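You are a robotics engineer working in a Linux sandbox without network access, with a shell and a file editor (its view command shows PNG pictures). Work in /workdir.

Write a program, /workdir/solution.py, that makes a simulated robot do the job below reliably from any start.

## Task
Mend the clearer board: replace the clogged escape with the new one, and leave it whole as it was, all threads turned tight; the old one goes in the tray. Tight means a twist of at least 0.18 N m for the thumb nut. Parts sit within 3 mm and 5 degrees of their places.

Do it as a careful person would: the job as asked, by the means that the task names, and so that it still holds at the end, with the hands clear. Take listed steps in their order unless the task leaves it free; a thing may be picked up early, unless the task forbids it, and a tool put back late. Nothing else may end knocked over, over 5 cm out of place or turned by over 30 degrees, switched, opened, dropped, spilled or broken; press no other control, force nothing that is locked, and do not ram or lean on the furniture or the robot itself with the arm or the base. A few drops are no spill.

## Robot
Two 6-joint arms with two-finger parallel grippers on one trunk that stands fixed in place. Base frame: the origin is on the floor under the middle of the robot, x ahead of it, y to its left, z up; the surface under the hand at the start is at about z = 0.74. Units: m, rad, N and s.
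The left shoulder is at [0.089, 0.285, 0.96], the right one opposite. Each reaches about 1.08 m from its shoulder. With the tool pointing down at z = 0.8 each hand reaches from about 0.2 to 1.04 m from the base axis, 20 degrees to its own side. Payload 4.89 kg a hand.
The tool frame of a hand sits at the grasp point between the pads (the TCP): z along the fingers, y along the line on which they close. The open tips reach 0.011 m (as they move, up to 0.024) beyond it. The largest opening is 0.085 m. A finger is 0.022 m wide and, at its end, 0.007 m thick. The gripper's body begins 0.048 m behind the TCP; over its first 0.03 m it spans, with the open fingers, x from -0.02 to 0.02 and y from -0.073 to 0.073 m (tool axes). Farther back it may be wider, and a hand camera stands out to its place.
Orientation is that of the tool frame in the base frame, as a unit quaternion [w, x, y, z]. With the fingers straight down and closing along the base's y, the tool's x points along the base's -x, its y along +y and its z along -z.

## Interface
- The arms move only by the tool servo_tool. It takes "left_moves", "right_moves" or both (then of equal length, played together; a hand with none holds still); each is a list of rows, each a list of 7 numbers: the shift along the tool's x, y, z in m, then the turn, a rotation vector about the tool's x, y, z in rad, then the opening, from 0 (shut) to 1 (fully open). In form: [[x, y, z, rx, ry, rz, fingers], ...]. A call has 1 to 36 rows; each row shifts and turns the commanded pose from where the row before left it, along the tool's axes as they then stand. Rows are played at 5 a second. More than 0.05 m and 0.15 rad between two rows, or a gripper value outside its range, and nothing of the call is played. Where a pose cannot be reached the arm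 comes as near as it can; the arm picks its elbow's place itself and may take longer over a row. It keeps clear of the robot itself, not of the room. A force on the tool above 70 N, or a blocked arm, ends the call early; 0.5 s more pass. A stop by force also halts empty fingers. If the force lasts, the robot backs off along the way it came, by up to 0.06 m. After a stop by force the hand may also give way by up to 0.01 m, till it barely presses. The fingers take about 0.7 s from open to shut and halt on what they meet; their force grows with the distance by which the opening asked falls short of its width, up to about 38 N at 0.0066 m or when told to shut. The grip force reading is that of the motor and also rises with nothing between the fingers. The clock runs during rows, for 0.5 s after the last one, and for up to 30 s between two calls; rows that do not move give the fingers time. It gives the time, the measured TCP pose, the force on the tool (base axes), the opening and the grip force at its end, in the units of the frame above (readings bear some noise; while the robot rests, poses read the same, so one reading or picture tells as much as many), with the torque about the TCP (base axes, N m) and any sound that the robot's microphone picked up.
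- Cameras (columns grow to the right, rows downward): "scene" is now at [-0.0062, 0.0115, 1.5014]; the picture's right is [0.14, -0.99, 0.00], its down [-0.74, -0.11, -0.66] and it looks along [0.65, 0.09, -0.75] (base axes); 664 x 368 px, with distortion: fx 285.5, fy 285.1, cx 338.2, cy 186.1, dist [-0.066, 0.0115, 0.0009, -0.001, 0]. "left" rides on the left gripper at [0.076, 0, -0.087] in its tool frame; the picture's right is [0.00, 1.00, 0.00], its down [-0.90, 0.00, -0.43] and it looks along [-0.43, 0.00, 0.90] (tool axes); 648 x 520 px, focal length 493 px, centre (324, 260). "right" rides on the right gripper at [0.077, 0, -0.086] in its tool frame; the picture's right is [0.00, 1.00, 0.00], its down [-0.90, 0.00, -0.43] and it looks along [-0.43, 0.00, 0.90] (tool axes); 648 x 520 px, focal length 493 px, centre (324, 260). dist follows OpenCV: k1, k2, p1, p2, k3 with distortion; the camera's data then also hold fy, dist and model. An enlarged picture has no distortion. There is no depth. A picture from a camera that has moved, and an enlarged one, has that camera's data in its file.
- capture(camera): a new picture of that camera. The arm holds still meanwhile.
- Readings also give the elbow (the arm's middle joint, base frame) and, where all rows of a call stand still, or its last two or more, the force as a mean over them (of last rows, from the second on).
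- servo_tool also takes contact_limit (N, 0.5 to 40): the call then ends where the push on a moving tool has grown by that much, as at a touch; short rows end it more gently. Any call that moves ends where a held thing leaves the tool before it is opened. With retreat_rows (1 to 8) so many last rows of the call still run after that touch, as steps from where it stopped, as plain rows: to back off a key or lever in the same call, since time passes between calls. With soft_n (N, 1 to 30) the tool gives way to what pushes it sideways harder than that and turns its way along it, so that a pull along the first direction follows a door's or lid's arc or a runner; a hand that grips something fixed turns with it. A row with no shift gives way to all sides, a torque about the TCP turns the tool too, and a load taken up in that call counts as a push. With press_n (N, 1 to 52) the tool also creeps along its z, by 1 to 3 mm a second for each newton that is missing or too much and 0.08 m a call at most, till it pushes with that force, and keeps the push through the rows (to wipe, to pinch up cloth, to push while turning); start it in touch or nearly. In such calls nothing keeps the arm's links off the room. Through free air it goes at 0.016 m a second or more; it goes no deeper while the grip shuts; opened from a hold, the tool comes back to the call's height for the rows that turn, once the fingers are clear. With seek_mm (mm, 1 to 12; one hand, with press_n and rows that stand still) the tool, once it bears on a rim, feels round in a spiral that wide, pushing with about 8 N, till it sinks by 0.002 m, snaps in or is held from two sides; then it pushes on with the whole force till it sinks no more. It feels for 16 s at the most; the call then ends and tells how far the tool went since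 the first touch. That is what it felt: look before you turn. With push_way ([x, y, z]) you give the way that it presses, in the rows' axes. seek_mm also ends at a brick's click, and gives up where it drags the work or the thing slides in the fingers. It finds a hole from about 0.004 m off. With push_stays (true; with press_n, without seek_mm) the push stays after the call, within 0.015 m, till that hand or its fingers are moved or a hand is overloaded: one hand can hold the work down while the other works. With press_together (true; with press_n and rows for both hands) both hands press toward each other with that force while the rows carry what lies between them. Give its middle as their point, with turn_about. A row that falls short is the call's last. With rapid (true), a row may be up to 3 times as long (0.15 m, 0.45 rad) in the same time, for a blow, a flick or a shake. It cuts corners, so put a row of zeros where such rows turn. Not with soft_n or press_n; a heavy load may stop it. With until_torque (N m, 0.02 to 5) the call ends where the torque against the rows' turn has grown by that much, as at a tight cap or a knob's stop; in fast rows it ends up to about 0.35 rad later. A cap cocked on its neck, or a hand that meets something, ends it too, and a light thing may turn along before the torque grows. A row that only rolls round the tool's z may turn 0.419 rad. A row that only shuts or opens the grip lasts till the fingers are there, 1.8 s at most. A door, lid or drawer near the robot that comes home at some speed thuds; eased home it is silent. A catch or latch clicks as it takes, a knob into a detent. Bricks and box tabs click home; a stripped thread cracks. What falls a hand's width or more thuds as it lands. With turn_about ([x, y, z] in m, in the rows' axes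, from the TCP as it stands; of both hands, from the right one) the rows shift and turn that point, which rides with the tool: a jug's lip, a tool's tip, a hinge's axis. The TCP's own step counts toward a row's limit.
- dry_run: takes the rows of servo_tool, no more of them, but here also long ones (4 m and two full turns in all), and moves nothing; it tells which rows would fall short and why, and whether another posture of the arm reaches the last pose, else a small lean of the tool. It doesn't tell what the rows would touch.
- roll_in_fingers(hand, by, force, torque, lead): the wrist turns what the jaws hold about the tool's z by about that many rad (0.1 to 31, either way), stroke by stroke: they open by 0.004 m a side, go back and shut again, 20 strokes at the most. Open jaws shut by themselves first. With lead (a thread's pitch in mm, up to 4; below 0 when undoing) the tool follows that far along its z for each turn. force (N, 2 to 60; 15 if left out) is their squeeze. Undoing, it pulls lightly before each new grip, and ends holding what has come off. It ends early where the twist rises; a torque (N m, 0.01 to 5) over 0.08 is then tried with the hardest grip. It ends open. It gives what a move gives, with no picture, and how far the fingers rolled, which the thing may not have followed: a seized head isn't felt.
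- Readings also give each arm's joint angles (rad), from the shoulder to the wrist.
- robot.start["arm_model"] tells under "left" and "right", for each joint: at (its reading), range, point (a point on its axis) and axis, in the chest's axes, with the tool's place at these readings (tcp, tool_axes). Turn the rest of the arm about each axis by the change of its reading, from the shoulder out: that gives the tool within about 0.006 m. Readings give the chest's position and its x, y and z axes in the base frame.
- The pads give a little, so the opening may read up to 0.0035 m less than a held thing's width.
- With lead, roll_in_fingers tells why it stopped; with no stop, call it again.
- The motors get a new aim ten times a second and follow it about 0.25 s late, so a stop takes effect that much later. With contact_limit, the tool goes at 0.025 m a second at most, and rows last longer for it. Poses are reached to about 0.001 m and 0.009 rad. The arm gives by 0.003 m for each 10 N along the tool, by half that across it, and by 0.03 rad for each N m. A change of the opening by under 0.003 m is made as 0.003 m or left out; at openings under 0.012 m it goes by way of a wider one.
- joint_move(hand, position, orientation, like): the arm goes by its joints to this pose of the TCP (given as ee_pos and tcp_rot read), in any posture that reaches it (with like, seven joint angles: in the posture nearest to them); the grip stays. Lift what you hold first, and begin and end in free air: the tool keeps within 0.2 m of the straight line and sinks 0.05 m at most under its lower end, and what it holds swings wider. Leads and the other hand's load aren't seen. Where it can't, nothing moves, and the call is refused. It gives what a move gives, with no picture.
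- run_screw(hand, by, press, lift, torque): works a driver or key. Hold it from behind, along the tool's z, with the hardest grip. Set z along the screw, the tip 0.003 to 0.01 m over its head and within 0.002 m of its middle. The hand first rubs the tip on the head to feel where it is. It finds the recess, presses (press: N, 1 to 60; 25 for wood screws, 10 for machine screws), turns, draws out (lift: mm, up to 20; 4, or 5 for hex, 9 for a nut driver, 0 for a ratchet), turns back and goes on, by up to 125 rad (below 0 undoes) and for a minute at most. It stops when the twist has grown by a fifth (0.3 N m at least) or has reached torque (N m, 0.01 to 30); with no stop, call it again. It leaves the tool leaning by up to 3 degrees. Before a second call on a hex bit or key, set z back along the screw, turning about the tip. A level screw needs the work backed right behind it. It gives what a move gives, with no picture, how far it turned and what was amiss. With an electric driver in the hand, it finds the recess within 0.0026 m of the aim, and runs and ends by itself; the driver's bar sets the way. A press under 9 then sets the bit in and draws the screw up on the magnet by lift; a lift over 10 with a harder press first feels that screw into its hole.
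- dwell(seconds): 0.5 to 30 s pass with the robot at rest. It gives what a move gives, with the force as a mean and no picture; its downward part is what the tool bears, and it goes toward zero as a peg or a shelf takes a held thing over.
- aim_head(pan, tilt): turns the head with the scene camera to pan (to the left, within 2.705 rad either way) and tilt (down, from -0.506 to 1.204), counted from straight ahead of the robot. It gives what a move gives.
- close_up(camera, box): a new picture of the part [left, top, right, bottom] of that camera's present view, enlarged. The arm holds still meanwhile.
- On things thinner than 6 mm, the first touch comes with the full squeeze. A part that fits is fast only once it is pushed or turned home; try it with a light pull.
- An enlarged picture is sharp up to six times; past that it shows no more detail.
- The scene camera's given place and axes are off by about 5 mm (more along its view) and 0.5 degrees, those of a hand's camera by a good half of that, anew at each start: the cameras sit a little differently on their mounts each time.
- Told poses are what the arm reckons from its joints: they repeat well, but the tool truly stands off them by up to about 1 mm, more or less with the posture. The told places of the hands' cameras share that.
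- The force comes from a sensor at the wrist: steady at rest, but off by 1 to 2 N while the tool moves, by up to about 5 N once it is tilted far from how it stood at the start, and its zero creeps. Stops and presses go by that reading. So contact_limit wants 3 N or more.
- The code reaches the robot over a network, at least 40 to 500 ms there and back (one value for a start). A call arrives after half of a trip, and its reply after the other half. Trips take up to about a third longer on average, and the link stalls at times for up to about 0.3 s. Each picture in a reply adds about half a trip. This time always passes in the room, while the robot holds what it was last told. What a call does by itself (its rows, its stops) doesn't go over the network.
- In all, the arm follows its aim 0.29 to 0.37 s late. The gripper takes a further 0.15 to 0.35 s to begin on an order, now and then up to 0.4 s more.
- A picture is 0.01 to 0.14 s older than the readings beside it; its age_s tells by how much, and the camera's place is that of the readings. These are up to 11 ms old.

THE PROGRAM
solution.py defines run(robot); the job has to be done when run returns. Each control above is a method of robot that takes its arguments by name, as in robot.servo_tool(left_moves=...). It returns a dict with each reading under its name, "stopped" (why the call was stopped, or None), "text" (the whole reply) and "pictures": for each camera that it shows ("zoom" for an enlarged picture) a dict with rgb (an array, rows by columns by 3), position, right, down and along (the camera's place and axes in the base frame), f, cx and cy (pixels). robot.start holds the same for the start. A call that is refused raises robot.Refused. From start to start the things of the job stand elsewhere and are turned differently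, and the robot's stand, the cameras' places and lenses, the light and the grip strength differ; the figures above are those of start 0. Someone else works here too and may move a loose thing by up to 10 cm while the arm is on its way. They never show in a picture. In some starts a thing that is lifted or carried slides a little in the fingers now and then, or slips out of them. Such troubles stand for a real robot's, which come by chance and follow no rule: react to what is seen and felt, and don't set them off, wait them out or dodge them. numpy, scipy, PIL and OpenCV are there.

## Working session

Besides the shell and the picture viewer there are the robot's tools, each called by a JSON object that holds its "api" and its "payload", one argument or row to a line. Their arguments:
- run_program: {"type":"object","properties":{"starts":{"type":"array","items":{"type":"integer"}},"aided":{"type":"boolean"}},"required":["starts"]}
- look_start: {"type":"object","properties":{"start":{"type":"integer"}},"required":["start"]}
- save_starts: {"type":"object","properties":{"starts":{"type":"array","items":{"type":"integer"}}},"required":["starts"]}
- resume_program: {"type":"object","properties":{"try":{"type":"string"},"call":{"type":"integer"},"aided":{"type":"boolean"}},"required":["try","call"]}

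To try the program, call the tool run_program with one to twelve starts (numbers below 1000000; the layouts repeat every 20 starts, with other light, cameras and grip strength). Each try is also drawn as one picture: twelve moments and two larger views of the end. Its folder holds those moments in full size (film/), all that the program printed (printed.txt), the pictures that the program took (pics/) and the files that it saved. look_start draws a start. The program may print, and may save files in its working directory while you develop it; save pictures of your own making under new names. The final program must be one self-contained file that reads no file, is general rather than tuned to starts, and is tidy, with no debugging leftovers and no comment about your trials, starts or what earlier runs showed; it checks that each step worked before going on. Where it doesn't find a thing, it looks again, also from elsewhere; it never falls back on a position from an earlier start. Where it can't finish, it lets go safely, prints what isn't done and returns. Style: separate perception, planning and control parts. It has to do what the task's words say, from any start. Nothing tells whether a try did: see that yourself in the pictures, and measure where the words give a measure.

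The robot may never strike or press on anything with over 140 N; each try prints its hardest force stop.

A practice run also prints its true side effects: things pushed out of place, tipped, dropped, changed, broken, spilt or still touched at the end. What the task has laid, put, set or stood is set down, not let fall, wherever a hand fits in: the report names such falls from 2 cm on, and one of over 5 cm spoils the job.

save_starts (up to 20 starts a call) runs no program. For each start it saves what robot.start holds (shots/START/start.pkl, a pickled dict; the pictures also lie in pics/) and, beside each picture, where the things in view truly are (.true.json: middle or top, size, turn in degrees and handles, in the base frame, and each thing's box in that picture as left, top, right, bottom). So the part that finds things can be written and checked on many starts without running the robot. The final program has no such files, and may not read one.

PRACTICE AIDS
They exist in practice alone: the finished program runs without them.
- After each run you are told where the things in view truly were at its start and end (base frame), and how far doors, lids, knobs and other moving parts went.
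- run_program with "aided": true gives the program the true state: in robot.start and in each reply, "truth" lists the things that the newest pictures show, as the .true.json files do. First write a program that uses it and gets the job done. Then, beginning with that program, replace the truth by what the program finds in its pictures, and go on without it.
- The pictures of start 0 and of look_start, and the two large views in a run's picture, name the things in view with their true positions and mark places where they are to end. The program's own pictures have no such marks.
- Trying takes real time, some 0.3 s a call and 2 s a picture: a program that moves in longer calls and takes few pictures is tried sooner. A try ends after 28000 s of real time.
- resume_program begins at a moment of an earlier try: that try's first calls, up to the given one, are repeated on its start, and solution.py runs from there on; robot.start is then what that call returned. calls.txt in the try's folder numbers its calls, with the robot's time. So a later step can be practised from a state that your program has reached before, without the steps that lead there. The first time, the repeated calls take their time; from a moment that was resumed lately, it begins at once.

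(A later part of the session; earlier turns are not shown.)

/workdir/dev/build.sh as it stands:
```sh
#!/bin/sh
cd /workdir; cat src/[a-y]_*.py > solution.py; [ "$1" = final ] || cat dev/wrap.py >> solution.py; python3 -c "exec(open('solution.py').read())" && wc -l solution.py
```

```bash
cd /workdir && cat src/a_head.py src/f_control.py && cat dev/wrap.py
```

```text
"""Mend the clearer board: swap its clogged escape for the new one.

The left hand undoes both thumb nuts and lays them and the cover on the board's
floor, the right hand sets the clogged escape down in the tray, and the left
hand then fits the new escape, the cover and the nuts and turns the nuts tight.
Whenever a nut is hard to turn, the right hand holds the board down.

Poses are 4 x 4 matrices in the base frame. A part's own frame lies in the
middle of its top face, with x along its length and z up. Units: m, rad, N.
"""
import cv2
import numpy as np
from numpy.linalg import inv, norm
from scipy.optimize import least_squares
from scipy.spatial import cKDTree
from scipy.spatial.transform import Rotation

# ---------------------------------------------------------------- dimensions

TABLE = 0.74
FLOOR = TABLE + 0.014           # the board's floor, on which the escape lies
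FRAME_TOP = FLOOR + 0.010
COVER_TOP = FLOOR + 0.018
STUD_TOP = FLOOR + 0.028
HANDLE_TOP = FLOOR + 0.033
THREAD_START = STUD_TOP - 0.004
TRAY_FLOOR = TABLE + 0.004
TRAY_RIM = TABLE + 0.032
STUD_SPAN = 0.1
LEAD = 0.001 / (2 * np.pi)      # the thread's advance per radian
NUT_HEIGHT, HEAD_HEIGHT = 0.015, 0.010
NUT_RADIUS, BOSS_RADIUS = 0.013, 0.008
TIPS = 0.024                    # how far the shut fingers reach beyond the tool's frame
FULL = 0.085                    # their largest opening

# ------------------------------------------------------------------ geometry


def frame(x=0.0, y=0.0, z=0.0, yaw=0.0):
    """A level pose."""
    return motion([x, y, z, 0.0, 0.0, yaw])


def motion(step):
    """The pose given by a shift and a rotation vector."""
    pose = np.eye(4)
    pose[:3, :3] = Rotation.from_rotvec(step[3:]).as_matrix()
    pose[:3, 3] = step[:3]
    return pose


def step_of(pose):
    """The shift and the rotation vector of a pose."""
    return np.r_[pose[:3, 3], Rotation.from_matrix(pose[:3, :3]).as_rotvec()]


def apply(pose, points):
    return np.asarray(points) @ pose[:3, :3].T + pose[:3, 3]


def wrap(angle, period=2 * np.pi):
    return (angle + period / 2) % period - period / 2


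def yaw_of(pose):
    return np.arctan2(-pose[0, 1], pose[1, 1])


def tilt_of(pose):
    """How far z is from plumb, be it up or down."""
    return np.arccos(min(1.0, abs(pose[2, 2])))


def levelled(pose, z=None):
    """A pose without its tilt, at another height if one is given."""
    return frame(*pose[:2, 3], pose[2, 3] if z is None else z, yaw_of(pose))


def raised(pose, by):
    return frame(z=by) @ pose


def gap(first, second):
    """The level distance between two poses."""
    return norm(first[:2, 3] - second[:2, 3])


def pitched(angle):
    """A turn that tips z toward x."""
    return motion([0, 0, 0, 0, angle, 0])


def head_middle(tilt):
    """How high the middle of a tilted nut's head lies over what the nut rests on."""
    return max(NUT_RADIUS * np.sin(tilt) + HEAD_HEIGHT / 2 * abs(np.cos(tilt)),
               BOSS_RADIUS * np.sin(tilt) + (NUT_HEIGHT - HEAD_HEIGHT / 2) * np.cos(tilt))


def tipped(tilt):
    """The pose of a nut that is tipped toward x, in the frame that it would have there if upright."""
    return frame(z=head_middle(tilt) - NUT_HEIGHT) @ pitched(tilt) @ frame(z=HEAD_HEIGHT / 2)


def untipped(pose):
    """The reverse: that frame, and the nut's tilt."""
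    tilt = np.arccos(np.clip(pose[2, 2], -1, 1))
    return frame(*pose[:3, 3], np.arctan2(pose[1, 2], pose[0, 2])) @ pitched(tilt) @ inv(tipped(tilt)), tilt


# ------------------------------------------------------------------- control


class Setback(Exception):
    """A step went wrong in a way that another attempt may put right."""


class Unfinished(Exception):
    """The job cannot be completed."""


def zoomed(robot, camera, view, point, half):
    """An enlarged picture that reaches half to either side of a point."""
    wide = np.clip(half * view.scale(point), view.size[0] / 12, view.size[0] / 2)
    corner = wide * view.size / view.size[0]
    middle = np.clip(view.project(point), corner, view.size - corner)
    box = [int(round(v)) for v in (*(middle - corner), *(middle + corner))]
    return robot.close_up(camera=camera, box=box)["pictures"]["zoom"]


class Head:
    """The scene camera."""

    def __init__(self, robot):
        self.robot = robot

    def search(self, thing, allowed=None):
        """The likeliest rough pose of a thing anywhere on the table, or None."""
        best, most = None, 0.45
        for pan in (0.0, -0.45, 0.45):
            self.robot.aim_head(pan=pan, tilt=0.88)
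            whole = View(self.robot.capture(camera="scene")["pictures"]["scene"])
            table, tried = frame(0.6, 0, TABLE + thing.height), []
            for rough, support in find_outline(whole, thing.edges, [table], 0.65, count=8, allowed=allowed):
                if support < 0.3 or any(gap(rough, other) < 0.04 for other in tried):
                    continue
                tried.append(rough)
                near = View(zoomed(self.robot, "scene", whole, rough[:3, 3], 2.2 * thing.edges.radius))
                for pose, support in find_outline(near, thing.edges, [rough], 0.05, allowed=allowed):
                    if support > most:
                        best, most = pose, support
                if most > 0.8:
                    return best
        return best


class Hand:
    """One arm with its gripper and camera."""

    SWING = 2.85    # how far the wrist is turned either way

    def __init__(self, robot, side):
        self.robot, self.side = robot, side
        self.sign = 1 if side == "left" else -1
        self.mount = np.eye(4)      # the camera's true pose in its told one
        self.level = np.zeros(3)    # added to the camera's told places
        self.offset = np.zeros(3)   # added to the tool's told places
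        self.brass = None           # the nuts' tint as this camera sees it
        self.load = None
        self.idle = np.zeros(2)     # the upward force and the twist that the empty hand reads
        self.read(robot.start)
        self.aim, self.opening = self.pose, min(self.width, FULL)
        self.picture = robot.start["pictures"][side]
        self.camera = inv(self.pose) @ View(self.picture).told
        self.shoulder = np.array(robot.start["arm_model"][side]["point"][0][:2])
        self.home = frame(0.5, 0.6 * self.sign, CRUISE) @ DOWN

    def read(self, reply):
        """Take on the readings of a reply."""
        w, x, y, z = reply[self.side + "_tcp_rot"]
        told = motion(np.r_[reply[self.side + "_ee_pos"], Rotation.from_quat([x, y, z, w]).as_rotvec()])
        self.pose = frame(*self.offset) @ told
        self.width = reply[self.side + "_grip_width"]
        self.strain = np.array([reply[self.side + "_ft_force"][2], reply[self.side + "_ft_torque"][2]])
        joints = self.sign * np.array(reply[self.side + "_joint angles"])
        self.wound = joints[-1]     # grows as the tool turns anticlockwise, seen from above
        self.bearing = joints[0]

    @property
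    def heading(self):
        """The tool's yaw, counted on past half a turn."""
        rough = self.wound - self.bearing
        return rough + wrap(yaw_of(self.aim) - rough)

    @property
    def pull(self):
        """How hard the hand pulls upward at what it holds."""
        return self.idle[0] - self.strain[0]

    @property
    def twist(self):
        """How hard the hand turns what it holds, clockwise from above."""
        return self.strain[1] - self.idle[1]

    def adjust(self, mount, offset, rise):
        """Take on a calibration that makes the tool's and the camera's places agree with the table."""
        shift = frame(*offset + [0, 0, rise])
        self.mount = mount
        self.level[2] += rise
        self.offset += shift[:3, 3]
        self.pose, self.aim = shift @ self.pose, shift @ self.aim

    def play(self, steps, **options):
        """Play steps of the tool. Tells whether they were cut short."""
        for first in range(0, len(steps), 36):
            part = steps[first:first + 36]
            rows = [[*map(float, step), self.opening / FULL] for step in part]
            reply = self.robot.servo_tool(**{self.side + "_moves": rows}, **options)
            self.read(reply)
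            if reply["stopped"] or "press_n" in options:
                self.aim = self.pose
                return bool(reply["stopped"])
            for step in part:
                self.aim = self.aim @ motion(step)
        return False

    def steps_through(self, poses, pace, turn):
        """Steps in straight lines through poses; the tool never turns by way of the back."""
        steps, start, heading = [], self.aim, self.heading
        for end in poses:
            swing = yaw_of(end) - heading
            if abs(wrap(swing)) < 0.1:
                swing = wrap(swing)
            upright = frame(yaw=-heading) @ start
            lean = step_of(inv(upright) @ frame(yaw=-yaw_of(end)) @ end)[3:]
            shift = end[:3, 3] - start[:3, 3]
            count = int(max(norm(shift) / pace, (abs(swing) + norm(lean)) / turn)) + 1
            origin = start[:3, 3]
            for share in np.arange(1, count + 1) / count:
                pose = frame(yaw=heading + share * swing) @ upright @ motion(np.r_[0, 0, 0, share * lean])
                pose[:3, 3] = origin + share * shift
                steps.append(step_of(inv(start) @ pose))
                start = pose
            steps.append(np.zeros(6))
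            heading += swing
        return steps

    def glide(self, poses, pace=0.045):
        """Go through poses, and take on where the tool has got to. Tells whether that was cut short."""
        stopped = self.play(self.steps_through(poses, pace, 0.14))
        miss = step_of(inv(self.aim) @ self.pose)
        small = norm(miss[:3]) < 0.002 and norm(miss[3:]) < 0.02
        self.aim = self.aim @ motion(0.3 * miss) if small else self.pose
        return stopped

    def move(self, *poses, pace=0.045, exact=True):
        """Go through poses in free air, and make sure that it worked."""
        stopped = self.glide(poses, pace)
        self.check_load()
        if stopped or (exact and norm(self.pose[:3, 3] - poses[-1][:3, 3]) > 0.01):
            raise Setback(f"the {self.side} hand did not get where it was sent")

    def travel(self, target, exact=True):
        self.move(*empty_route(self.aim, target, self.shoulder), exact=exact)

    def go_home(self):
        if norm(self.pose[:3, 3] - self.home[:3, 3]) > 0.02:
            self.glide(empty_route(self.aim, self.home, self.shoulder))

    def rise(self, by):
        self.move(raised(self.aim, by), pace=0.01)

    def feel_to(self, target, limit=4.0, pace=0.002):
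        """Go slowly toward a pose. Tells whether something was touched on the way."""
        touched = self.play(self.steps_through([target], pace, 0.05), contact_limit=limit)
        self.check_load()
        return touched

    def press(self, target, force):
        """Bring the shut fingers down at a pose and leave them pressing there."""
        self.set_fingers(0.0)
        self.travel(raised(target, 0.02))
        if not self.feel_to(raised(target, -0.008)) or abs((self.pose - target)[2, 3]) > 0.005:
            raise Setback(f"the {self.side} hand found nothing to press on")
        self.play([np.zeros(6)] * 8, press_n=force, push_stays=True)

    def roll(self, angle, lead=0.0, pace=0.41, **options):
        """Turn about the tool's axis, anticlockwise from above, rising by lead for each radian."""
        count = int(abs(angle) / pace) + 1
        stopped = self.play([np.array([0, 0, -lead, 0, 0, -1]) * angle / count] * count, **options)
        self.check_load()
        return stopped

    def nudge(self, up):
        """A short step up or down, and time to settle."""
        self.play([np.array([0, 0, -up, 0, 0, 0])] + [np.zeros(6)] * 2)
        self.check_load()

    def wind(self, wound, height):
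        """Turn the empty hand's wrist to an angle, and set its height anew."""
        angle = wound - self.wound
        count = int(abs(angle) / 0.41) + 1
        self.play([np.array([0, 0, self.pose[2, 3] - height, 0, 0, -angle]) / count] * count)
        self.aim = self.pose

    def set_fingers(self, opening):
        if opening != self.opening:
            self.opening = opening
            self.play([np.zeros(6)])

    def close_on(self, part):
        self.idle = self.strain
        self.set_fingers(part.squeeze)
        self.load = part
        self.check_load()

    def let_go(self):
        part, self.load = self.load, None
        part.grasp, part.threaded = part.nominal, False
        self.set_fingers(min(max(part.width, self.width) + 0.012, FULL))

    def put_down(self):
        """Lower what is held until it bears, wherever that is, and let go."""
        if self.width > self.opening + 0.002:
            self.play(self.steps_through([raised(self.aim, -0.06)], 0.002, 0.05), contact_limit=4.0)
        self.let_go()

    def check_load(self):
        """Make sure by the opening that the part is still held."""
        part = self.load
        if part is not None and not part.least_width - 0.003 < self.width < part.width + 0.003:
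            part.pose, part.fallen = self.pose @ inv(part.grasp), True
            self.put_down()
            raise Setback(f"the {part.name} is not between the fingers as it should be")

    def look(self, point=None, half=None):
        """A view from the hand's camera, enlarged round a point if one is given."""
        if point is None:
            picture = self.robot.capture(camera=self.side)["pictures"][self.side]
        else:
            expected = View(self.picture)
            expected.pose = self.pose @ self.camera @ self.mount
            picture = zoomed(self.robot, self.side, expected, point, half)
        return View({**picture, "position": picture["position"] + self.level}, self.mount)




# ---- development logging
import pickle, sys, traceback, builtins, json, zlib
np.set_printoptions(precision=2, suppress=True, linewidth=200)
CFG = json.load(open('/workdir/dev/cfg.json'))
_SEEN = set(); _LOG = []; _TXT = []; _N = [0]; _JOB = []; _RNG = []; _TRUTH = {}
def dbg(*a): _TXT.append(f'[{_N[0]}] ' + ' '.join(str(x) for x in a))
def print(*a):
    dbg('>>>', *a)
    if CFG.get('verbose') or str(a[0]).startswith(('Setback', 'Stopped', '#')): builtins.print(f'[{_N[0]}]', *a)
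def _p(T): return None if T is None else '(%.1f %.1f %.1f | %.1f tilt %.1f)' % (*T[:3, 3] * 1e3, np.degrees(yaw_of(T)), np.degrees(np.arccos(np.clip(T[2, 2], -1, 1))))
class _Spy:
    def __init__(self, robot): self._r = robot; self.start = robot.start; self.Refused = robot.Refused; self.drops = 0
    def raw(self, name, kw):
        r = getattr(self._r, name)(**kw); _N[0] += 1
        _LOG.append((_N[0], name, kw, {k: v for k, v in r.items() if k != 'pictures'}))
        h = 'left' if 'left_moves' in kw else 'right' if 'right_moves' in kw else None
        if h:
            rows = np.array(kw[h + '_moves'])
            extra = [l for l in r['text'].split('\n') if not l.startswith(('left', 'right', 'chest', 'head', 'time_s', 'stopped in'))]
            dbg('  ', h[0], 't%.0f' % r['time_s'], len(rows), 'rows', {k: v for k, v in kw.items() if 'moves' not in k} or '', np.array(r[h + '_ee_pos']) * 1e3, 'j7', r[h + '_joint angles'][-1], 'F', r[h + '_ft_force'], 'Tz', r[h + '_ft_torque'][2], 'w', r[h + '_grip_width'], r[h + '_grasp_force'], (r['stopped'] or '').replace('the force on the tool changed by as much as was asked', 'TOUCH').split('; the commanded')[0][:120], extra or '')
        elif 'truth' in r and name != 'aim_head':
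            now = {(t['name'][:7], *t['centre'], t['yaw'], t.get('tilt')) for t in r['truth'] if 'centre' in t and t['name'][:4] in ('clea', 'new ', 'perf', 'thum', 'clog', 'tray')}
            if now - _SEEN: dbg('   TRUE', sorted(now - _SEEN)); _SEEN.update(now)
        return r
    def __getattr__(self, name):
        def call(**kw):
            h = 'left' if 'left_moves' in kw else 'right' if 'right_moves' in kw else None
            if h and CFG.get('drop') and _JOB and self.drops < CFG.get('most', 5):
                hand = getattr(_JOB[0], h); rows = np.array(kw[h + '_moves']); rng = _RNG[0]; part = hand.load
                way = norm(rows[:, :3], axis=1).sum()
                if part is not None and not part.threaded and 'press_n' not in kw and way > 0.005 and any(w in part.name for w in CFG.get('which', [''])) and rng.random() < CFG['drop'] * (0.4 + way / 0.1):
                    k = int(rng.integers(0, max(1, len(rows) - 1))); self.drops += 1
                    cut = np.r_[rows, np.c_[np.zeros((4, 6)), np.full(4, rows[0, 6])]][:k + 3].copy(); cut[k:, 6] = (part.width + 0.008) / 0.085
                    print('# injected drop of', part.name)
                    self.raw(name, {**kw, h + '_moves': cut[:36].tolist()})
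                    r = dict(self.raw(name, {h + '_moves': [[0] * 6 + [float(cut[-1, 6])]] * 2}))
                    r['stopped'] = 'the held thing left the tool'; r[h + '_grip_width'] = hand.opening
                    return r
            return self.raw(name, kw)
        return call
_fo = find_outline
_names = {id(v): k for k, v in list(globals().items()) if isinstance(v, Outline)}
def find_outline(view, outline, planes, reach, *a, **k):
    r = _fo(view, outline, planes, reach, *a, **k)
    _LOG.append((_N[0], 'find', dict(pose=view.pose, outline=_names[id(outline)], plane=planes[0], planes=planes, reach=reach, a=a), r))
    if not _IN[0]: dbg('  find', _names[id(outline)], _p(planes[0]), [round(float(q), 2) for _, q in r[:4]], _p(r[0][0]) if r else None)
    return r
_IN = [0]; _si = sight
def sight(view, thing, guesses, *a, **k):
    _IN[0] = 1; n = len(_LOG); r = _si(view, thing, guesses, *a, **k); _IN[0] = 0
    dbg('  sight', thing.name, len(guesses), _p(guesses[len(guesses) // 6]), '->', _p(r), [[round(float(q), 2) for _, q in e[3][:3]] for e in _LOG[n:]]); return r
_nb = nut_between
def nut_between(*a):
    r = _nb(*a); dbg('between', r and (_p(r[0]), 'TILT %.0f' % np.degrees(r[1]))); return r
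_fo2 = fit_offset
def fit_offset(*a):
    r = _fo2(*a); dbg('offset', r * 1e3); return r
_fm = fit_mount
def fit_mount(s, c):
    r = _fm(s, c); dbg('MOUNT', len(s), step_of(r[0]) * 1e3, _p(r[1]), 'rms %.2f' % r[2]); return r
def _trace(cls, name, after):
    f = getattr(cls, name)
    def g(self, *a, **k):
        r = f(self, *a, **k); dbg(name, after(self, r, *a)); return r
    setattr(cls, name, g)
_trace(Job, 'check_grasp', lambda s, r, h, *a: (h.load.name, step_of(inv(h.load.grasp) @ h.load.nominal) * [1e3, 1e3, 1e3, 57.3, 57.3, 57.3]))
_trace(Job, 'lower', lambda s, r, h, t: (h.load.name, round(float((h.pose @ inv(h.load.grasp) - t)[2, 3]) * 1e3, 1)))
_trace(Job, 'find_studs', lambda s, r, *a: _p(s.board))
_trace(Job, 'grasp', lambda s, r, h, p, g: (p.name, 'in board', _p(inv(s.board) @ p.pose), (p.grasp - p.nominal)[:3, 3] * 1e3))
_trace(Job, 'lay_flat', lambda s, r, *a: '')
_trace(Job, 'turn_up', lambda s, r, *a: '')
_init = Job.__init__
def _init2(self, robot): _init(self, robot); _JOB.append(self)
Job.__init__ = _init2
_steps = Job.steps
def _scenario(job):
    steps, L, rng, nut = _steps(job), job.left, _RNG[0], job.nuts[0]
    def drop():
        if L.load is None: return
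        spot = studs_of(job.board)[0] @ frame(*rng.uniform([-0.02, -0.065], [0.07, 0.065]), 0.012 + 0.015, 0)
        lean = rng.uniform(0, 0.9) * (rng.random() < 0.7)
        L.move(frame(*spot[:3, 3], job.ahead + rng.uniform(-1, 1)) @ raised(pitched(lean), 0.006 * (lean > 0)) @ nut.nominal)
        nut.pose, nut.fallen = levelled(spot), True; print('# drop'); L.let_go(); L.play([np.zeros(6)] * 5)
    def breakaway(nut):
        job.find_nut(L, nut); nut.pose = turned_for(nut, nut.pose, job.ahead); job.reach_round(L, nut, nut.pose @ nut.nominal)
        job.regrip(L, nut, 0.0); tw = []
        for _ in range(14): job.turn_nut(L, 0.06); tw.append(round(-L.twist * 100))
        job.release(L); print('# breakaway', nut.name, tw)
    def meas():
        r = L.robot.dwell(seconds=1.0); return r['left_ft_torque'][2]
    def sweep(nut, step, n):
        job.find_nut(L, nut); nut.pose = turned_for(nut, nut.pose, job.ahead); job.reach_round(L, nut, nut.pose @ nut.nominal)
        job.hold_board(L); L.wind(0.0, (nut.pose @ nut.nominal)[2, 3]); z = np.mean([meas() for _ in range(3)]); job.regrip(L, nut, 0.0); tw = []
        for _ in range(n): job.turn_nut(L, step); tw.append(round(100 * (L.strain[1] - z)))
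        job.release(L); print('# sweep', nut.name, step, tw)
    if CFG.get('mode') == 'torque':
        a, b = job.nuts
        return [steps[0], steps[1], ('s', L, lambda: sweep(a, 0.04, 20)), ('s', L, lambda: sweep(a, -0.06, 32)), ('s', L, lambda: sweep(a, 0.04, 26)), ('off', L, lambda: job.take_off_nut(L, b)), ('on', L, lambda: job.fit_nut(L, 1)), ('s', L, lambda: sweep(b, 0.04, 24))]
    if CFG.get('mode') == 'shift':
        out, bias, loc = [steps[1]], [], job.locate
        def locate(hand, thing, *a):
            pose = loc(hand, thing, *a)
            if thing is job.new and bias:
                b = bias.pop(); print('# bias', b); thing.pose = pose = pose @ frame(*b)
            return pose
        job.locate = locate
        def take():
            job.pick(L, job.new, -np.pi / 4); print('# picked', step_of(inv(job.new.grasp) @ job.new.nominal) * [1e3, 1e3, 1e3, 57.3, 57.3, 57.3]); L.put_down(); L.rise(0.03)
        for b in CFG['shifts']: out += [('b', L, lambda b=b: bias.append(b)), ('take', L, take)]
        return out
    if CFG.get('mode') == 'escdrop':
        def fall(p):
            if L.load is None: return
            new = job.new; spot = turned_for(new, levelled(job.board @ frame(p[0], p[1], 0, p[2]), FLOOR + new.height), job.ahead - np.pi / 2)
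            job.carry(L, spot); print('# fall', p)
            if p[3]: job.lower(L, spot); job.release(L)
            else: new.pose, new.fallen = L.pose @ inv(new.grasp), True; L.let_go(); L.play([np.zeros(6)] * 5)
        take = ('take', L, lambda: job.pick(L, job.new, -np.pi / 4)); out = steps[:6]
        ps = CFG['places'] + [[round(float(v), 3) for v in rng.uniform([0.0, -0.02, -0.15], [0.24, 0.015, 0.15])] + [0] for _ in range(CFG['n'])]
        for p in ps: out += [take, ('fall', L, lambda p=p: fall(p))]
        return out + steps[6:8]
    if CFG.get('mode') == 'falls':
        def fall(H, part, ways):
            if H.load is None: return
            a, b = np.array(ways[rng.integers(len(ways))]); p = np.r_[a + rng.random() * (b - a), 0] + rng.normal(0, [0.002, CFG.get('wide', 0.002), CFG.get('turn', 0.03)])
            spot = turned_for(part, levelled(job.board @ frame(p[0], p[1], 0, p[2]), FLOOR + part.height), job.ahead - (H.sign * np.pi / 2 if part is not job.cover else 0))
            job.carry(H, spot); dbg('>>> # fall', part.name, p * 1e3)
            part.pose, part.fallen = H.pose @ inv(part.grasp), True; H.let_go(); H.play([np.zeros(6)] * 5)
        def drill(H, part, heading, ways, n): return [('take', H, lambda: job.pick(H, part, heading())), ('fall', H, lambda: fall(H, part, ways))] * n
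        nc, no, nn = CFG['n']
        return (steps[:4] + drill(L, job.cover, lambda: job.ahead, [[(0, 0), (0.11, 0.06)], [(0, 0), (0, 0.035)]], nc) + [steps[4]]
                + drill(job.right, job.old, lambda: job.ahead + np.pi / 2, CFG.get('ways') or [[(0, 0), (-0.3, 0)]], no) + [steps[5]]
                + drill(L, job.new, lambda: -np.pi / 4, CFG.get('ways') or [[(0, 0), (0.3, 0)], [(-0.06, 0), (0.06, 0)]], nn) + steps[6:8])
    if CFG.get('mode') == 'nutdrop':
        pick = ('pick', L, lambda: job.pick_nut(L, nut))
        return [steps[1], pick] + [('drop', L, drop), pick] * CFG['n'] + [('aside', L, lambda: job.lay_aside(L)), steps[8]] + [('undo', L, lambda n=n: breakaway(n)) for n in job.nuts]
    return steps
Job.steps = _scenario
_run = run
def run(robot):
    _RNG.append(np.random.default_rng(zlib.crc32(robot.start['pictures']['left']['rgb'].tobytes()) + CFG.get('seed', 0)))
    if CFG.get('spots'): globals()['search_spots'] = (lambda f: lambda *a: f(*a)[:CFG['spots']])(search_spots)
    globals()['ATTEMPTS'] = CFG.get('attempts', ATTEMPTS)
    try: _run(_Spy(robot))
    except Exception: builtins.print(traceback.format_exc()[-700:]); dbg(traceback.format_exc())
    open('dbg.txt', 'w').write('\n'.join(_TXT)); pickle.dump(_LOG, open('log.pkl', 'wb'))
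```

```bash
cd /workdir && cat src/b_perception.py src/c_dots.py src/d_parts.py
```

```text
# ---------------------------------------------------------------- perception


class View:
    """A picture with the pose and the lens of its camera."""

    def __init__(self, picture, mount=np.eye(4)):
        axes = np.column_stack([picture[key] for key in ("right", "down", "along")])
        self.told = motion(np.r_[picture["position"], Rotation.from_matrix(axes).as_rotvec()])
        self.pose = self.told @ mount
        self.rgb = np.asarray(picture["rgb"], np.float32)
        self.size = np.array(self.rgb.shape[1::-1])
        self.focal = np.array([picture["f"], picture.get("fy") or picture["f"]])
        self.centre = np.array([picture["cx"], picture["cy"]]) - 0.5
        self.dist = picture.get("dist")
        self.blurred = {}

    @property
    def eye(self):
        return self.pose[:3, 3]

    def project(self, points, pose=None):
        """The pixels of points in the base frame."""
        local = apply(inv(self.pose if pose is None else pose), points)
        ray = np.clip(local[..., :2] / np.maximum(local[..., 2:], 1e-3), -3, 3)
        if self.dist is not None:
            k1, k2, p1, p2, k3 = self.dist
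            x, y = ray[..., :1], ray[..., 1:]
            r2 = x * x + y * y
            ray = ray * (1 + r2 * (k1 + r2 * (k2 + r2 * k3)) + 2 * (p1 * y + p2 * x)) + r2 * [p2, p1]
        return ray * self.focal + self.centre

    def ray(self, pixel):
        """The way in which a pixel looks, distortion aside."""
        return self.pose[:3, :3] @ np.r_[(pixel - self.centre) / self.focal, 1]

    def shows(self, pixels):
        return np.all((pixels > 2) & (pixels < self.size - 3), axis=-1)

    def scale(self, point):
        """Pixels per metre at a point."""
        return self.focal[0] / max(apply(inv(self.pose), point)[2], 0.02)

    def smoothed(self, blur):
        """The picture, blurred by about so many pixels, and the usual size of its gradients."""
        blur = 1.1 ** round(np.log(blur) / np.log(1.1))
        if blur not in self.blurred:
            image = cv2.GaussianBlur(self.rgb, (0, 0), blur)
            self.blurred[blur] = image, np.median(norm(np.dstack(gradients(image))[::3, ::3], axis=2))
        return self.blurred[blur]


def sample(image, pixels):
    return cv2.remap(image, pixels.astype(np.float32), None, cv2.INTER_CUBIC, borderMode=cv2.BORDER_REPLICATE)


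def gradients(image):
    return [cv2.Sobel(image, cv2.CV_32F, *axis, scale=1 / 8) for axis in ((1, 0), (0, 1))]


class Outline:
    """The edges of a flat thing as points with tangents, in the thing's own frame. They are given in mm."""

    def __init__(self, lines, cell, slack, period, depth=0.0):
        self.cell = cell        # the step of the coarse search
        self.slack = slack      # how far a true edge may lie off
        self.period = period    # the turn after which it looks the same; 0 if round
        points, tangents, groups = [], [], []
        for group, line in lines:
            line = np.c_[line, np.full(len(line), -depth)][:, :3] / 1000
            for start, end in zip(line, line[1:]):
                length = norm(end - start)
                count = max(1, round(length / (2 * cell)))
                for share in (np.arange(count) + 0.5) / count:
                    points.append(start + share * (end - start))
                    tangents.append((end - start) / length)
                    groups.append(group)
        self.points, self.tangents, self.groups = map(np.array, (points, tangents, groups))
        self.radius = norm(self.points, axis=1).max()

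    def seen_from(self, eye):
        """The points, tangents and groups of the edges that show from a place in the thing's frame."""
        return self.points, self.tangents, self.groups


class NutOutline(Outline):
    """The edges of a thumb nut, a round head on a narrower boss, whichever way it lies."""

    def __init__(self, slack):
        flanks = [(group, [(0, side * radius, -top), (0, side * radius, -bottom)])
                  for group, radius, top, bottom in ((0, 13, 1, 10), (1, 8, 10, 15)) for side in (1, -1)]
        super().__init__([(0, ring(12.45, 0)), (0, ring(13, 10)), (1, ring(3.35, 0, sides=30)),
                          (1, ring(8, 10, np.pi / 2, 18)), (1, ring(8, 15, np.pi / 2, 18)),
                          (1, ring(4.1, 15, sides=30)), *flanks], 0.0006, slack, 0)

    def seen_from(self, eye):
        way = np.array([norm(eye[:2]), 0, eye[2]]) / norm(eye)
        rays = self.points[:, None] + np.arange(0.0005, 0.02, 0.001)[:, None] * way
        radius, depth = norm(rays[..., :2], axis=2), -rays[..., 2]
        inside = (depth > 0) & (depth < NUT_HEIGHT) & (radius < np.where(depth < HEAD_HEIGHT, 0.0127, 0.0078))
        shown, turn = ~inside.any(1), frame(yaw=np.arctan2(eye[1], eye[0]))
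        return apply(turn, self.points[shown]), apply(turn, self.tangents[shown]), self.groups[shown]


def directions(steps):
    """Yaws and tilts spread evenly over a sphere, with so many steps from pole to pole."""
    return [(yaw, tilt) for tilt in np.linspace(0, np.pi, steps + 1)
            for yaw in np.linspace(0, 2 * np.pi, max(1, round(2 * steps * np.sin(tilt))), endpoint=False)]


def arc(x, y, radius, start=0.0, end=2 * np.pi, sides=36):
    """Points along a circle in the top face."""
    angles = np.linspace(start, end, sides + 1)
    return np.c_[x + radius * np.cos(angles), y + radius * np.sin(angles)]


def ring(radius, depth, half=np.pi, sides=60):
    """Points along a circle about the middle, at a depth under the top face."""
    return np.c_[arc(0, 0, radius, -half, half, sides), np.full(sides + 1, -depth)]


def mirrored(*lines):
    """Lines of one quadrant, repeated in all four."""
    return [(group, np.asarray(line) * [sx, sy])
            for group, line in lines for sx in (1, -1) for sy in (1, -1)]


BOARD_EDGES = Outline(mirrored((0, [(0, 115), (230, 115), (230, 0)]),
                               (1, [(0, 95), (210, 95), (210, 0)])), 0.003, 0.002, np.pi)
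TRAY_EDGES = Outline(mirrored((0, [(0, 59), (104, 59)]), (1, [(114, 49), (114, 0)]),
                              (1, arc(104, 49, 10, 0, np.pi / 2, 2))), 0.002, 0.0015, np.pi)
ESCAPE_EDGES = Outline(mirrored((0, [(0, 26), (85, 26), (85, 4.5)]),
                                (0, [(0, 23), (14.2, 23)]), (0, [(20, 23), (58, 23)]),
                                (0, [(64, 23), (82, 23), (82, 7)]),
                                (1, [(14.2, 23), (36, 4.5)]), (1, [(18.9, 23), (40.1, 4.5)]),
                                (1, [(58.3, 23), (79.2, 4.5)]), (1, [(63, 23), (82, 6.3)]),
                                (2, arc(50, 0, 7.2, 0, np.pi, 12)),
                                (2, arc(50, 0, 3.6, 0, np.pi, 10))), 0.001, 0.0003, np.pi, depth=0.8)
WALL_EDGES = Outline(mirrored((0, [(0, 8), (85, 8)]), (1, [(85, 8), (85, 0)])), 0.001, 0.0005, np.pi)
COVER_EDGES = Outline(mirrored((0, [(0, 26), (85, 26), (85, 0)]),
                               (1, arc(50, 0, 3.9, 0, np.pi, 10))), 0.001, 0.0003, np.pi)
NUT_EDGES, ROUGH_NUT_EDGES = NutOutline(0.0004), NutOutline(0.001)
BORE_EDGES = Outline([(0, arc(0, 0, 3.35, sides=60))], 0.0002, 0.00016, 0)
STUD_EDGES = Outline([(0, arc(0, 0, 2.0, sides=48))], 0.00012, 0.0001, 0)


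def edge_field(flat, seen):
    """Per pixel, the doubled direction of the colour gradient, faded where it is no more than grain."""
    gx, gy = gradients(flat)
    xx, yy, xy = (gx * gx).sum(2), (gy * gy).sum(2), (gx * gy).sum(2)
    grain = np.median((xx + yy)[seen]) + 0.1
    return np.dstack([xx - yy, 2 * xy]) * (seen / (xx + yy + 3 * grain))[..., None].astype(np.float32)


def template(outline, yaw, cell, half):
    """A turned outline as a square of doubled normal directions."""
    points, tangents = apply(frame(yaw=yaw), [outline.points, outline.tangents])
    column, row = (np.round(points[:, :2] / cell).astype(int) + half).T
    angle = 2 * np.arctan2(tangents[:, 1], tangents[:, 0])
    square = np.zeros((2 * half + 1, 2 * half + 1, 2), np.float32)
    np.add.at(square, (row, column), -np.c_[np.cos(angle), np.sin(angle)] / len(angle))
    return square


def candidates(view, outline, plane, reach, turn, count, allowed):
    """Likely poses of a flat outline, within reach and turn of a pose in its plane, with their scores."""
    scale = view.scale(plane[:3, 3])
    cell, turn = max(outline.cell, 0.6 / scale), min(turn, outline.period / 2)
    yaws = np.linspace(-turn, turn, 2 * int(turn * outline.radius / cell / 2) + 1)
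    side = int(outline.radius / cell) + 2
    half = int(reach / cell) + side
    x, y = np.meshgrid(*[np.arange(-half, half + 1) * cell] * 2)
    points = apply(plane, np.dstack([x, y, 0 * x]))
    pixels = view.project(points)
    seen = view.shows(pixels)
    if not seen.any():
        return []
    flat = sample(view.smoothed(max(0.5, 0.5 * cell * scale))[0], pixels)
    field = cv2.GaussianBlur(edge_field(flat, seen), (0, 0), 0.7)
    scores = np.array([cv2.matchTemplate(field, template(outline, yaw, cell, side), cv2.TM_CCORR)
                       for yaw in yaws])
    best, found = scores.max(0), []
    if allowed is not None:
        best *= allowed(points[side:-side, side:-side])
    while len(found) < count and best.max() > 0.1:
        row, column = np.unravel_index(best.argmax(), best.shape)
        spot = np.array([column, row]) + side - half
        found.append((plane @ frame(*spot * cell, yaw=yaws[scores[:, row, column].argmax()]), best.max()))
        cv2.circle(best, (int(column), int(row)), max(3, int(reach / cell / 15)), 0, -1)
    return found


class EdgeProbe:
    """Looks across an outline's points for a view's edges, in units of the outline's slack."""

    def __init__(self, view, outline, pose):
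        self.view, self.outline = view, outline
        self.unit = max(1.0, outline.slack * view.scale(pose[:3, 3]))
        self.image, grain = view.smoothed(0.55 * self.unit)
        self.least = 1.6 * self.unit * grain + 0.3

    def match(self, pose, span):
        """Pair each point with the likeliest edge within a span. Tells how many have one."""
        self.points, tangents, self.groups = self.outline.seen_from(apply(inv(pose), self.view.eye))
        pixels = self.view.project(apply(pose, self.points))
        along = self.view.project(apply(pose, self.points + 1e-4 * tangents)) - pixels
        along *= self.unit / (norm(along, axis=1, keepdims=True) + 1e-9)
        self.normals = along[:, ::-1] * [1, -1]
        ways = np.arange(-span - 1, span + 1.01, 0.5)
        line = pixels[:, None] + ways[:, None] * self.normals[:, None]
        before, middle, after = (sample(self.image, line + shift * along[:, None]) for shift in (-1, 0, 1))
        profile = (before + middle + after) / 3
        slope = norm(profile[:, 2:] - profile[:, :-2], axis=2)
        low, peak, high, ways = slope[:, :-2], slope[:, 1:-1], slope[:, 2:], ways[2:-2]
        sideways = norm(after - before, axis=2)[:, 2:-2] / 2
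        is_edge = (peak >= low) & (peak > high) & (peak > self.least) & (peak > 1.5 * sideways)
        strength = is_edge * np.sqrt(peak) * np.exp(-(ways / span) ** 2)
        pick = np.arange(len(pixels)), strength.argmax(1)
        bend = np.maximum(2 * peak[pick] - low[pick] - high[pick], 1e-9)
        way = ways[pick[1]] + 0.25 * (high[pick] - low[pick]) / bend
        self.edges = pixels + way[:, None] * self.normals
        self.shown = self.view.shows(pixels)
        self.paired = (strength[pick] > 0) & self.shown
        return self.paired.sum()

    def misses(self, pose):
        """How far each point lies from its edge."""
        shifts = self.view.project(apply(pose, self.points)) - self.edges
        return (shifts * self.normals).sum(1) / self.unit ** 2

    def support(self, pose):
        """The share of the outline that is borne out, in its worst group of edges."""
        self.match(pose, 1.5)
        borne = self.paired & (np.abs(self.misses(pose)) < 1)
        return min(borne[group].sum() / max(self.shown[group].sum(), 0.6 * group.sum())
                   for group in (self.groups == g for g in set(self.groups)))


LYING, LEVEL, FREE = (0, 1, 5), (0, 1, 2), (0, 1, 2, 3, 4, 5)     # the axes along which a fit may move


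def fit_outline(views, outline, pose, free):
    """Pull an outline onto the edges of one or more views. Gives its pose and its support."""
    axes = outline.slack * np.diag([1, 1, 1, *[1 / outline.radius] * 3])[list(free)]
    probes = [EdgeProbe(view, outline, pose) for view in views]

    def moved(values):
        return frame(*pose[:3, 3]) @ motion(values @ axes) @ frame(*-pose[:3, 3]) @ pose

    def misfit(values):
        misses = [probe.misses(moved(values))[probe.paired] for probe in probes]
        return np.concatenate([*misses, 0.1 * values])

    for span in (5, 5, 4, 3, 2, 2):
        if min(probe.match(pose, span) for probe in probes) < 12:
            return pose, 0.0
        fit = least_squares(misfit, np.zeros(len(axes)), loss="cauchy", f_scale=span / 4, max_nfev=10)
        pose = moved(fit.x)
    return pose, min(probe.support(pose) for probe in probes)


def best_first(scored):
    return sorted(scored, key=lambda pair: -pair[1])


def find_outline(view, outline, planes, reach, turn=np.pi, free=LYING, count=4, allowed=None):
    """The fits of an outline near some poses, each with its support, the best first."""
    found = best_first(pair for plane in planes
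                       for pair in candidates(view, outline, plane, reach, turn, count, allowed))
    return best_first(fit_outline([view], outline, pose, free) for pose, _ in found[:3 * count])


def dark_spots(rgb, radius):
    """The middles of small, round, dark spots of about that radius, in pixels."""
    grey = np.log(rgb.mean(2) + 8)
    blob = cv2.GaussianBlur(grey, (0, 0), 1.06 * radius) - cv2.GaussianBlur(grey, (0, 0), 0.62 * radius)
    peak = (blob == cv2.dilate(blob, np.ones((5, 5), np.uint8))) & (blob > 0.035)
    rim = int(radius) + 2
    peak[:rim] = peak[-rim:] = peak[:, :rim] = peak[:, -rim:] = False
    v, u = np.nonzero(peak)
    gu, gv = (blob[v, u + 1] - blob[v, u - 1]) / 2, (blob[v + 1, u] - blob[v - 1, u]) / 2
    uu = blob[v, u + 1] + blob[v, u - 1] - 2 * blob[v, u]
    vv = blob[v + 1, u] + blob[v - 1, u] - 2 * blob[v, u]
    uv = (blob[v + 1, u + 1] + blob[v - 1, u - 1] - blob[v + 1, u - 1] - blob[v - 1, u + 1]) / 4
    det = uu * vv - uv ** 2
    round_ = det > 0.17 * (uu + vv) ** 2
    det = np.where(round_, det, 1)
    return np.c_[u - (vv * gu - uv * gv) / det, v - (uu * gv - uv * gu) / det][round_]


def square_grid(spots):
    """The largest square grid among the spots: whole-numbered cells and their pixels."""
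    best = np.zeros((0, 2), int), np.zeros((0, 2))
    if len(spots) < 30:
        return best
    near = spots[cKDTree(spots).query(spots, 5)[1][:, 1:]] - spots[:, None]
    near = np.take_along_axis(near, np.argsort(np.arctan2(near[..., 1], near[..., 0]))[..., None], 1)
    a, b = (near[:, 0] - near[:, 2]) / 2, (near[:, 1] - near[:, 3]) / 2
    area = a[:, 0] * b[:, 1] - a[:, 1] * b[:, 0]
    skew = norm(near[:, 0] + near[:, 2], axis=1) + norm(near[:, 1] + near[:, 3], axis=1)
    seeds = np.argsort(skew / np.sqrt(np.maximum(area, 1e-6)))[:8]
    for seed in seeds[area[seeds] > 9]:
        to_grid = inv(np.r_[np.c_[a[seed], b[seed], spots[seed]], [[0, 0, 1]]])
        for reach, slack in ((2.3, 0.2), (4, 0.2), (7, 0.2), (12, 0.2), (20, 0.2), (40, 0.12), (40, 0.12)):
            cells = cv2.perspectiveTransform(spots[None], to_grid)[0]
            fits = (np.abs(cells - np.round(cells)).max(1) < slack) & (norm(cells, axis=1) < reach)
            to_grid = cv2.findHomography(spots[fits], np.round(cells[fits]))[0] if fits.sum() >= 8 else None
            if to_grid is None:
                break
        else:
            if fits.sum() > len(best[0]):
                best = np.round(cells[fits]).astype(int), spots[fits]
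    return best


def perforated(cells):
    """Which cells of the cover's 5 mm grid hold a perforation."""
    i, j = np.abs(cells).T
    return (i >= 2) & (i <= 16) & (j <= 4) & ~((np.abs(i - 10) <= 1) & (j <= 1))


def cover_dots(view, guess):
    """The cover's perforations as points in its own frame and as pixels, or None."""
    cells, pixels = square_grid(dark_spots(view.rgb, 0.00125 * view.scale(guess[:3, 3])))
    options = [grid + [i, j] for grid in (cells * [1, -1], cells[:, ::-1])
               for i in range(-16, 17) for j in range(-4, 5)]
    counts = np.array([perforated(option).sum() for option in options])
    if counts.max() < 70 or np.sort(counts)[-2] > counts.max() - 3:
        return None
    cells = options[counts.argmax()]
    points, pixels = np.pad(0.005 * cells, ((0, 0), (0, 1)))[perforated(cells)], pixels[perforated(cells)]
    expected = view.project(apply(guess, points))
    if ((expected - expected.mean(0)) * (pixels - pixels.mean(0))).sum() < 0:
        points = -points
    return points, pixels


def fit_dots(view, guess, free=FREE):
    """The cover's pose from its perforations, or None."""
    dots = cover_dots(view, guess)
    if dots is None:
        return None
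    (points, pixels), pose = dots, guess

    def misfit(values):
        return (view.project(apply(pose @ motion(values @ spread), points)) - pixels).ravel()

    for axes in (LYING, free):
        spread = np.eye(6)[list(axes)]
        fit = least_squares(misfit, np.zeros(len(axes)), loss="soft_l1", f_scale=0.5)
        pose = pose @ motion(fit.x @ spread)
    return pose if np.median(np.abs(fit.fun)) < 1.0 else None


def fit_offset(tools, views):
    """The fixed shift in the base frame between a camera's told places and its tool's."""
    rows = np.concatenate([np.c_[np.eye(3), view.told[:3, :3]] for view in views])
    gaps = np.concatenate([(view.told - tool)[:3, 3] for tool, view in zip(tools, views)])
    return np.linalg.lstsq(rows, gaps, rcond=None)[0][:3]


def fit_mount(sightings, cover):
    """How a hand's camera really sits, and the cover's pose, from several views of its perforations."""
    doubt = np.array([0.003] * 3 + [0.005] * 3 + [0.05, 0.05, 0.002, 0.3])

    def unpack(values):
        values = values * doubt
        return motion(values[:6]), cover @ frame(*values[6:])

    def misfit(values):
        mount, pose = unpack(values)
        return np.concatenate([(view.project(apply(pose, points), view.told @ mount) - pixels).ravel()
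                               for view, points, pixels in sightings] + [values])

    fit = least_squares(misfit, np.zeros(10), loss="soft_l1", f_scale=1.0)
    return *unpack(fit.x), np.sqrt(np.mean(fit.fun[:-10] ** 2))


def leanings(pose):
    """A pose, and the same leaning to its four sides."""
    return [pose @ motion([0, 0, 0, roll, pitch, 0])
            for roll, pitch in ((0, 0), (0, 0.12), (0, -0.12), (0.2, 0), (-0.2, 0))]


def sight(view, thing, planes, reach, turn=np.pi, free=LYING, allowed=None):
    """A flat thing's best-supported pose near any of some poses, or None."""
    dotted = fit_dots(view, planes[0], free) if thing.edges is COVER_EDGES else None
    if dotted is not None:
        return dotted
    fits = find_outline(view, thing.edges, planes, reach, turn, free, allowed=allowed)
    return fits[0][0] if fits and fits[0][1] > thing.support else None


def find_circle(view, outline, guess, reach):
    """The middle of a bore or of a stud's tip in an enlarged view, or None."""
    fits = find_outline(view, outline, [guess], reach)
    return frame(*fits[0][0][:3, 3], yaw_of(guess)) if fits and fits[0][1] > 0.6 else None


def apart(view, points, pose):
    """Which points do not show at the same place in a picture as a pose."""
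    shift = view.project(points) - view.project(pose[:3, 3])
    return norm(shift, axis=-1) > 0.013 * view.scale(pose[:3, 3])


def tints(rgb):
    """Colours apart from their brightness."""
    logs = np.log(np.maximum(rgb, 0) + 8)
    return logs - logs.mean(-1, keepdims=True)


def nut_tint(views, poses):
    """The tint that the tops of upright nuts show in some views."""
    points = np.concatenate([apply(pose, ring(0.008, 0)) for pose in poses])
    pixels = [view.project(points) for view in views]
    colours = [sample(view.rgb, spots[None])[0][view.shows(spots)] for view, spots in zip(views, pixels)]
    return np.median(tints(np.concatenate(colours)), axis=0)


def tinted(view, tint):
    """Per pixel, 1 where a tint shows and 0 elsewhere."""
    shades = tints(view.smoothed(1.0)[0])
    along = shades @ tint / (tint @ tint)
    across = norm(shades - along[..., None] * tint, axis=2) / norm(tint)
    return (along - across > 0.68).astype(np.float32)


def nut_places(view, tint, near):
    """Where a tint shows broadly enough for a nut, taken to be as high as a pose; the nearest first."""
    side = int(0.014 * view.scale(near[:3, 3])) | 1
    cores = cv2.blur(tinted(view, tint), (side, side)) > 0.55
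    ways = map(view.ray, cv2.connectedComponentsWithStats(cores.astype(np.uint8))[3][1:])
    places = [frame(*view.eye + way * (near[2, 3] - view.eye[2]) / way[2]) for way in ways]
    return sorted(places, key=lambda place: gap(place, near))


def crossing(views, poses):
    """Where the sight lines from some views through some poses meet."""
    ways = [pose[:3, 3] - view.eye for view, pose in zip(views, poses)]
    across = [np.eye(3) - np.outer(way, way) / (way @ way) for way in ways]
    return inv(sum(across)) @ sum(part @ view.eye for part, view in zip(across, views))


def nut_fits(views, middle):
    """Fits of a nut about a middle from attitudes all round, each with its support; level ones first."""
    level = ((ROUGH_NUT_EDGES, LEVEL), (NUT_EDGES, LEVEL), (NUT_EDGES, FREE))
    free = ((ROUGH_NUT_EDGES, FREE), (NUT_EDGES, FREE))
    starts = [(0.0, tilt, depth, level) for tilt in (0, np.pi) for depth in (0.005, 0.001, 0.008, -0.002)]
    starts += [(yaw, tilt, depth, free) for depth in (0.002, 0.007) for yaw, tilt in directions(6)]
    for yaw, tilt, depth, stages in starts:
        pose = frame(*middle - [0, 0, depth], yaw) @ pitched(tilt) @ frame(z=HEAD_HEIGHT / 2)
        for outline, axes in stages:
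            pose, support = fit_outline(views, outline, pose, axes)
        if norm(apply(pose, [0, 0, -HEAD_HEIGHT / 2]) - middle) < 0.014:
            yield pose, support


def nut_between(views, tint, guess):
    """A nut's upright frame and its tilt from two enlarged views, or None unless both bear it out."""
    places = [nut_places(view, tint, guess) for view in views]
    if not all(places):
        return None
    best, most = None, 0.5
    for pose, support in nut_fits(views, crossing(views, [found[0] for found in places])):
        if support > most:
            best, most = pose, support
        if most > 0.8:
            break
    return None if best is None else untipped(best)
```

```bash
cd /workdir && dev/build.sh && cat dev/cfg.json
```

```text
1797 solution.py
{"mode":"falls","n":[0,3,2],"wide":0.0005,"turn":0.01,"attempts":5,"spots":1,"ways":[[[0,0.0025],[0,0.0035]],[[0,-0.0025],[0,-0.0035]]]}
```

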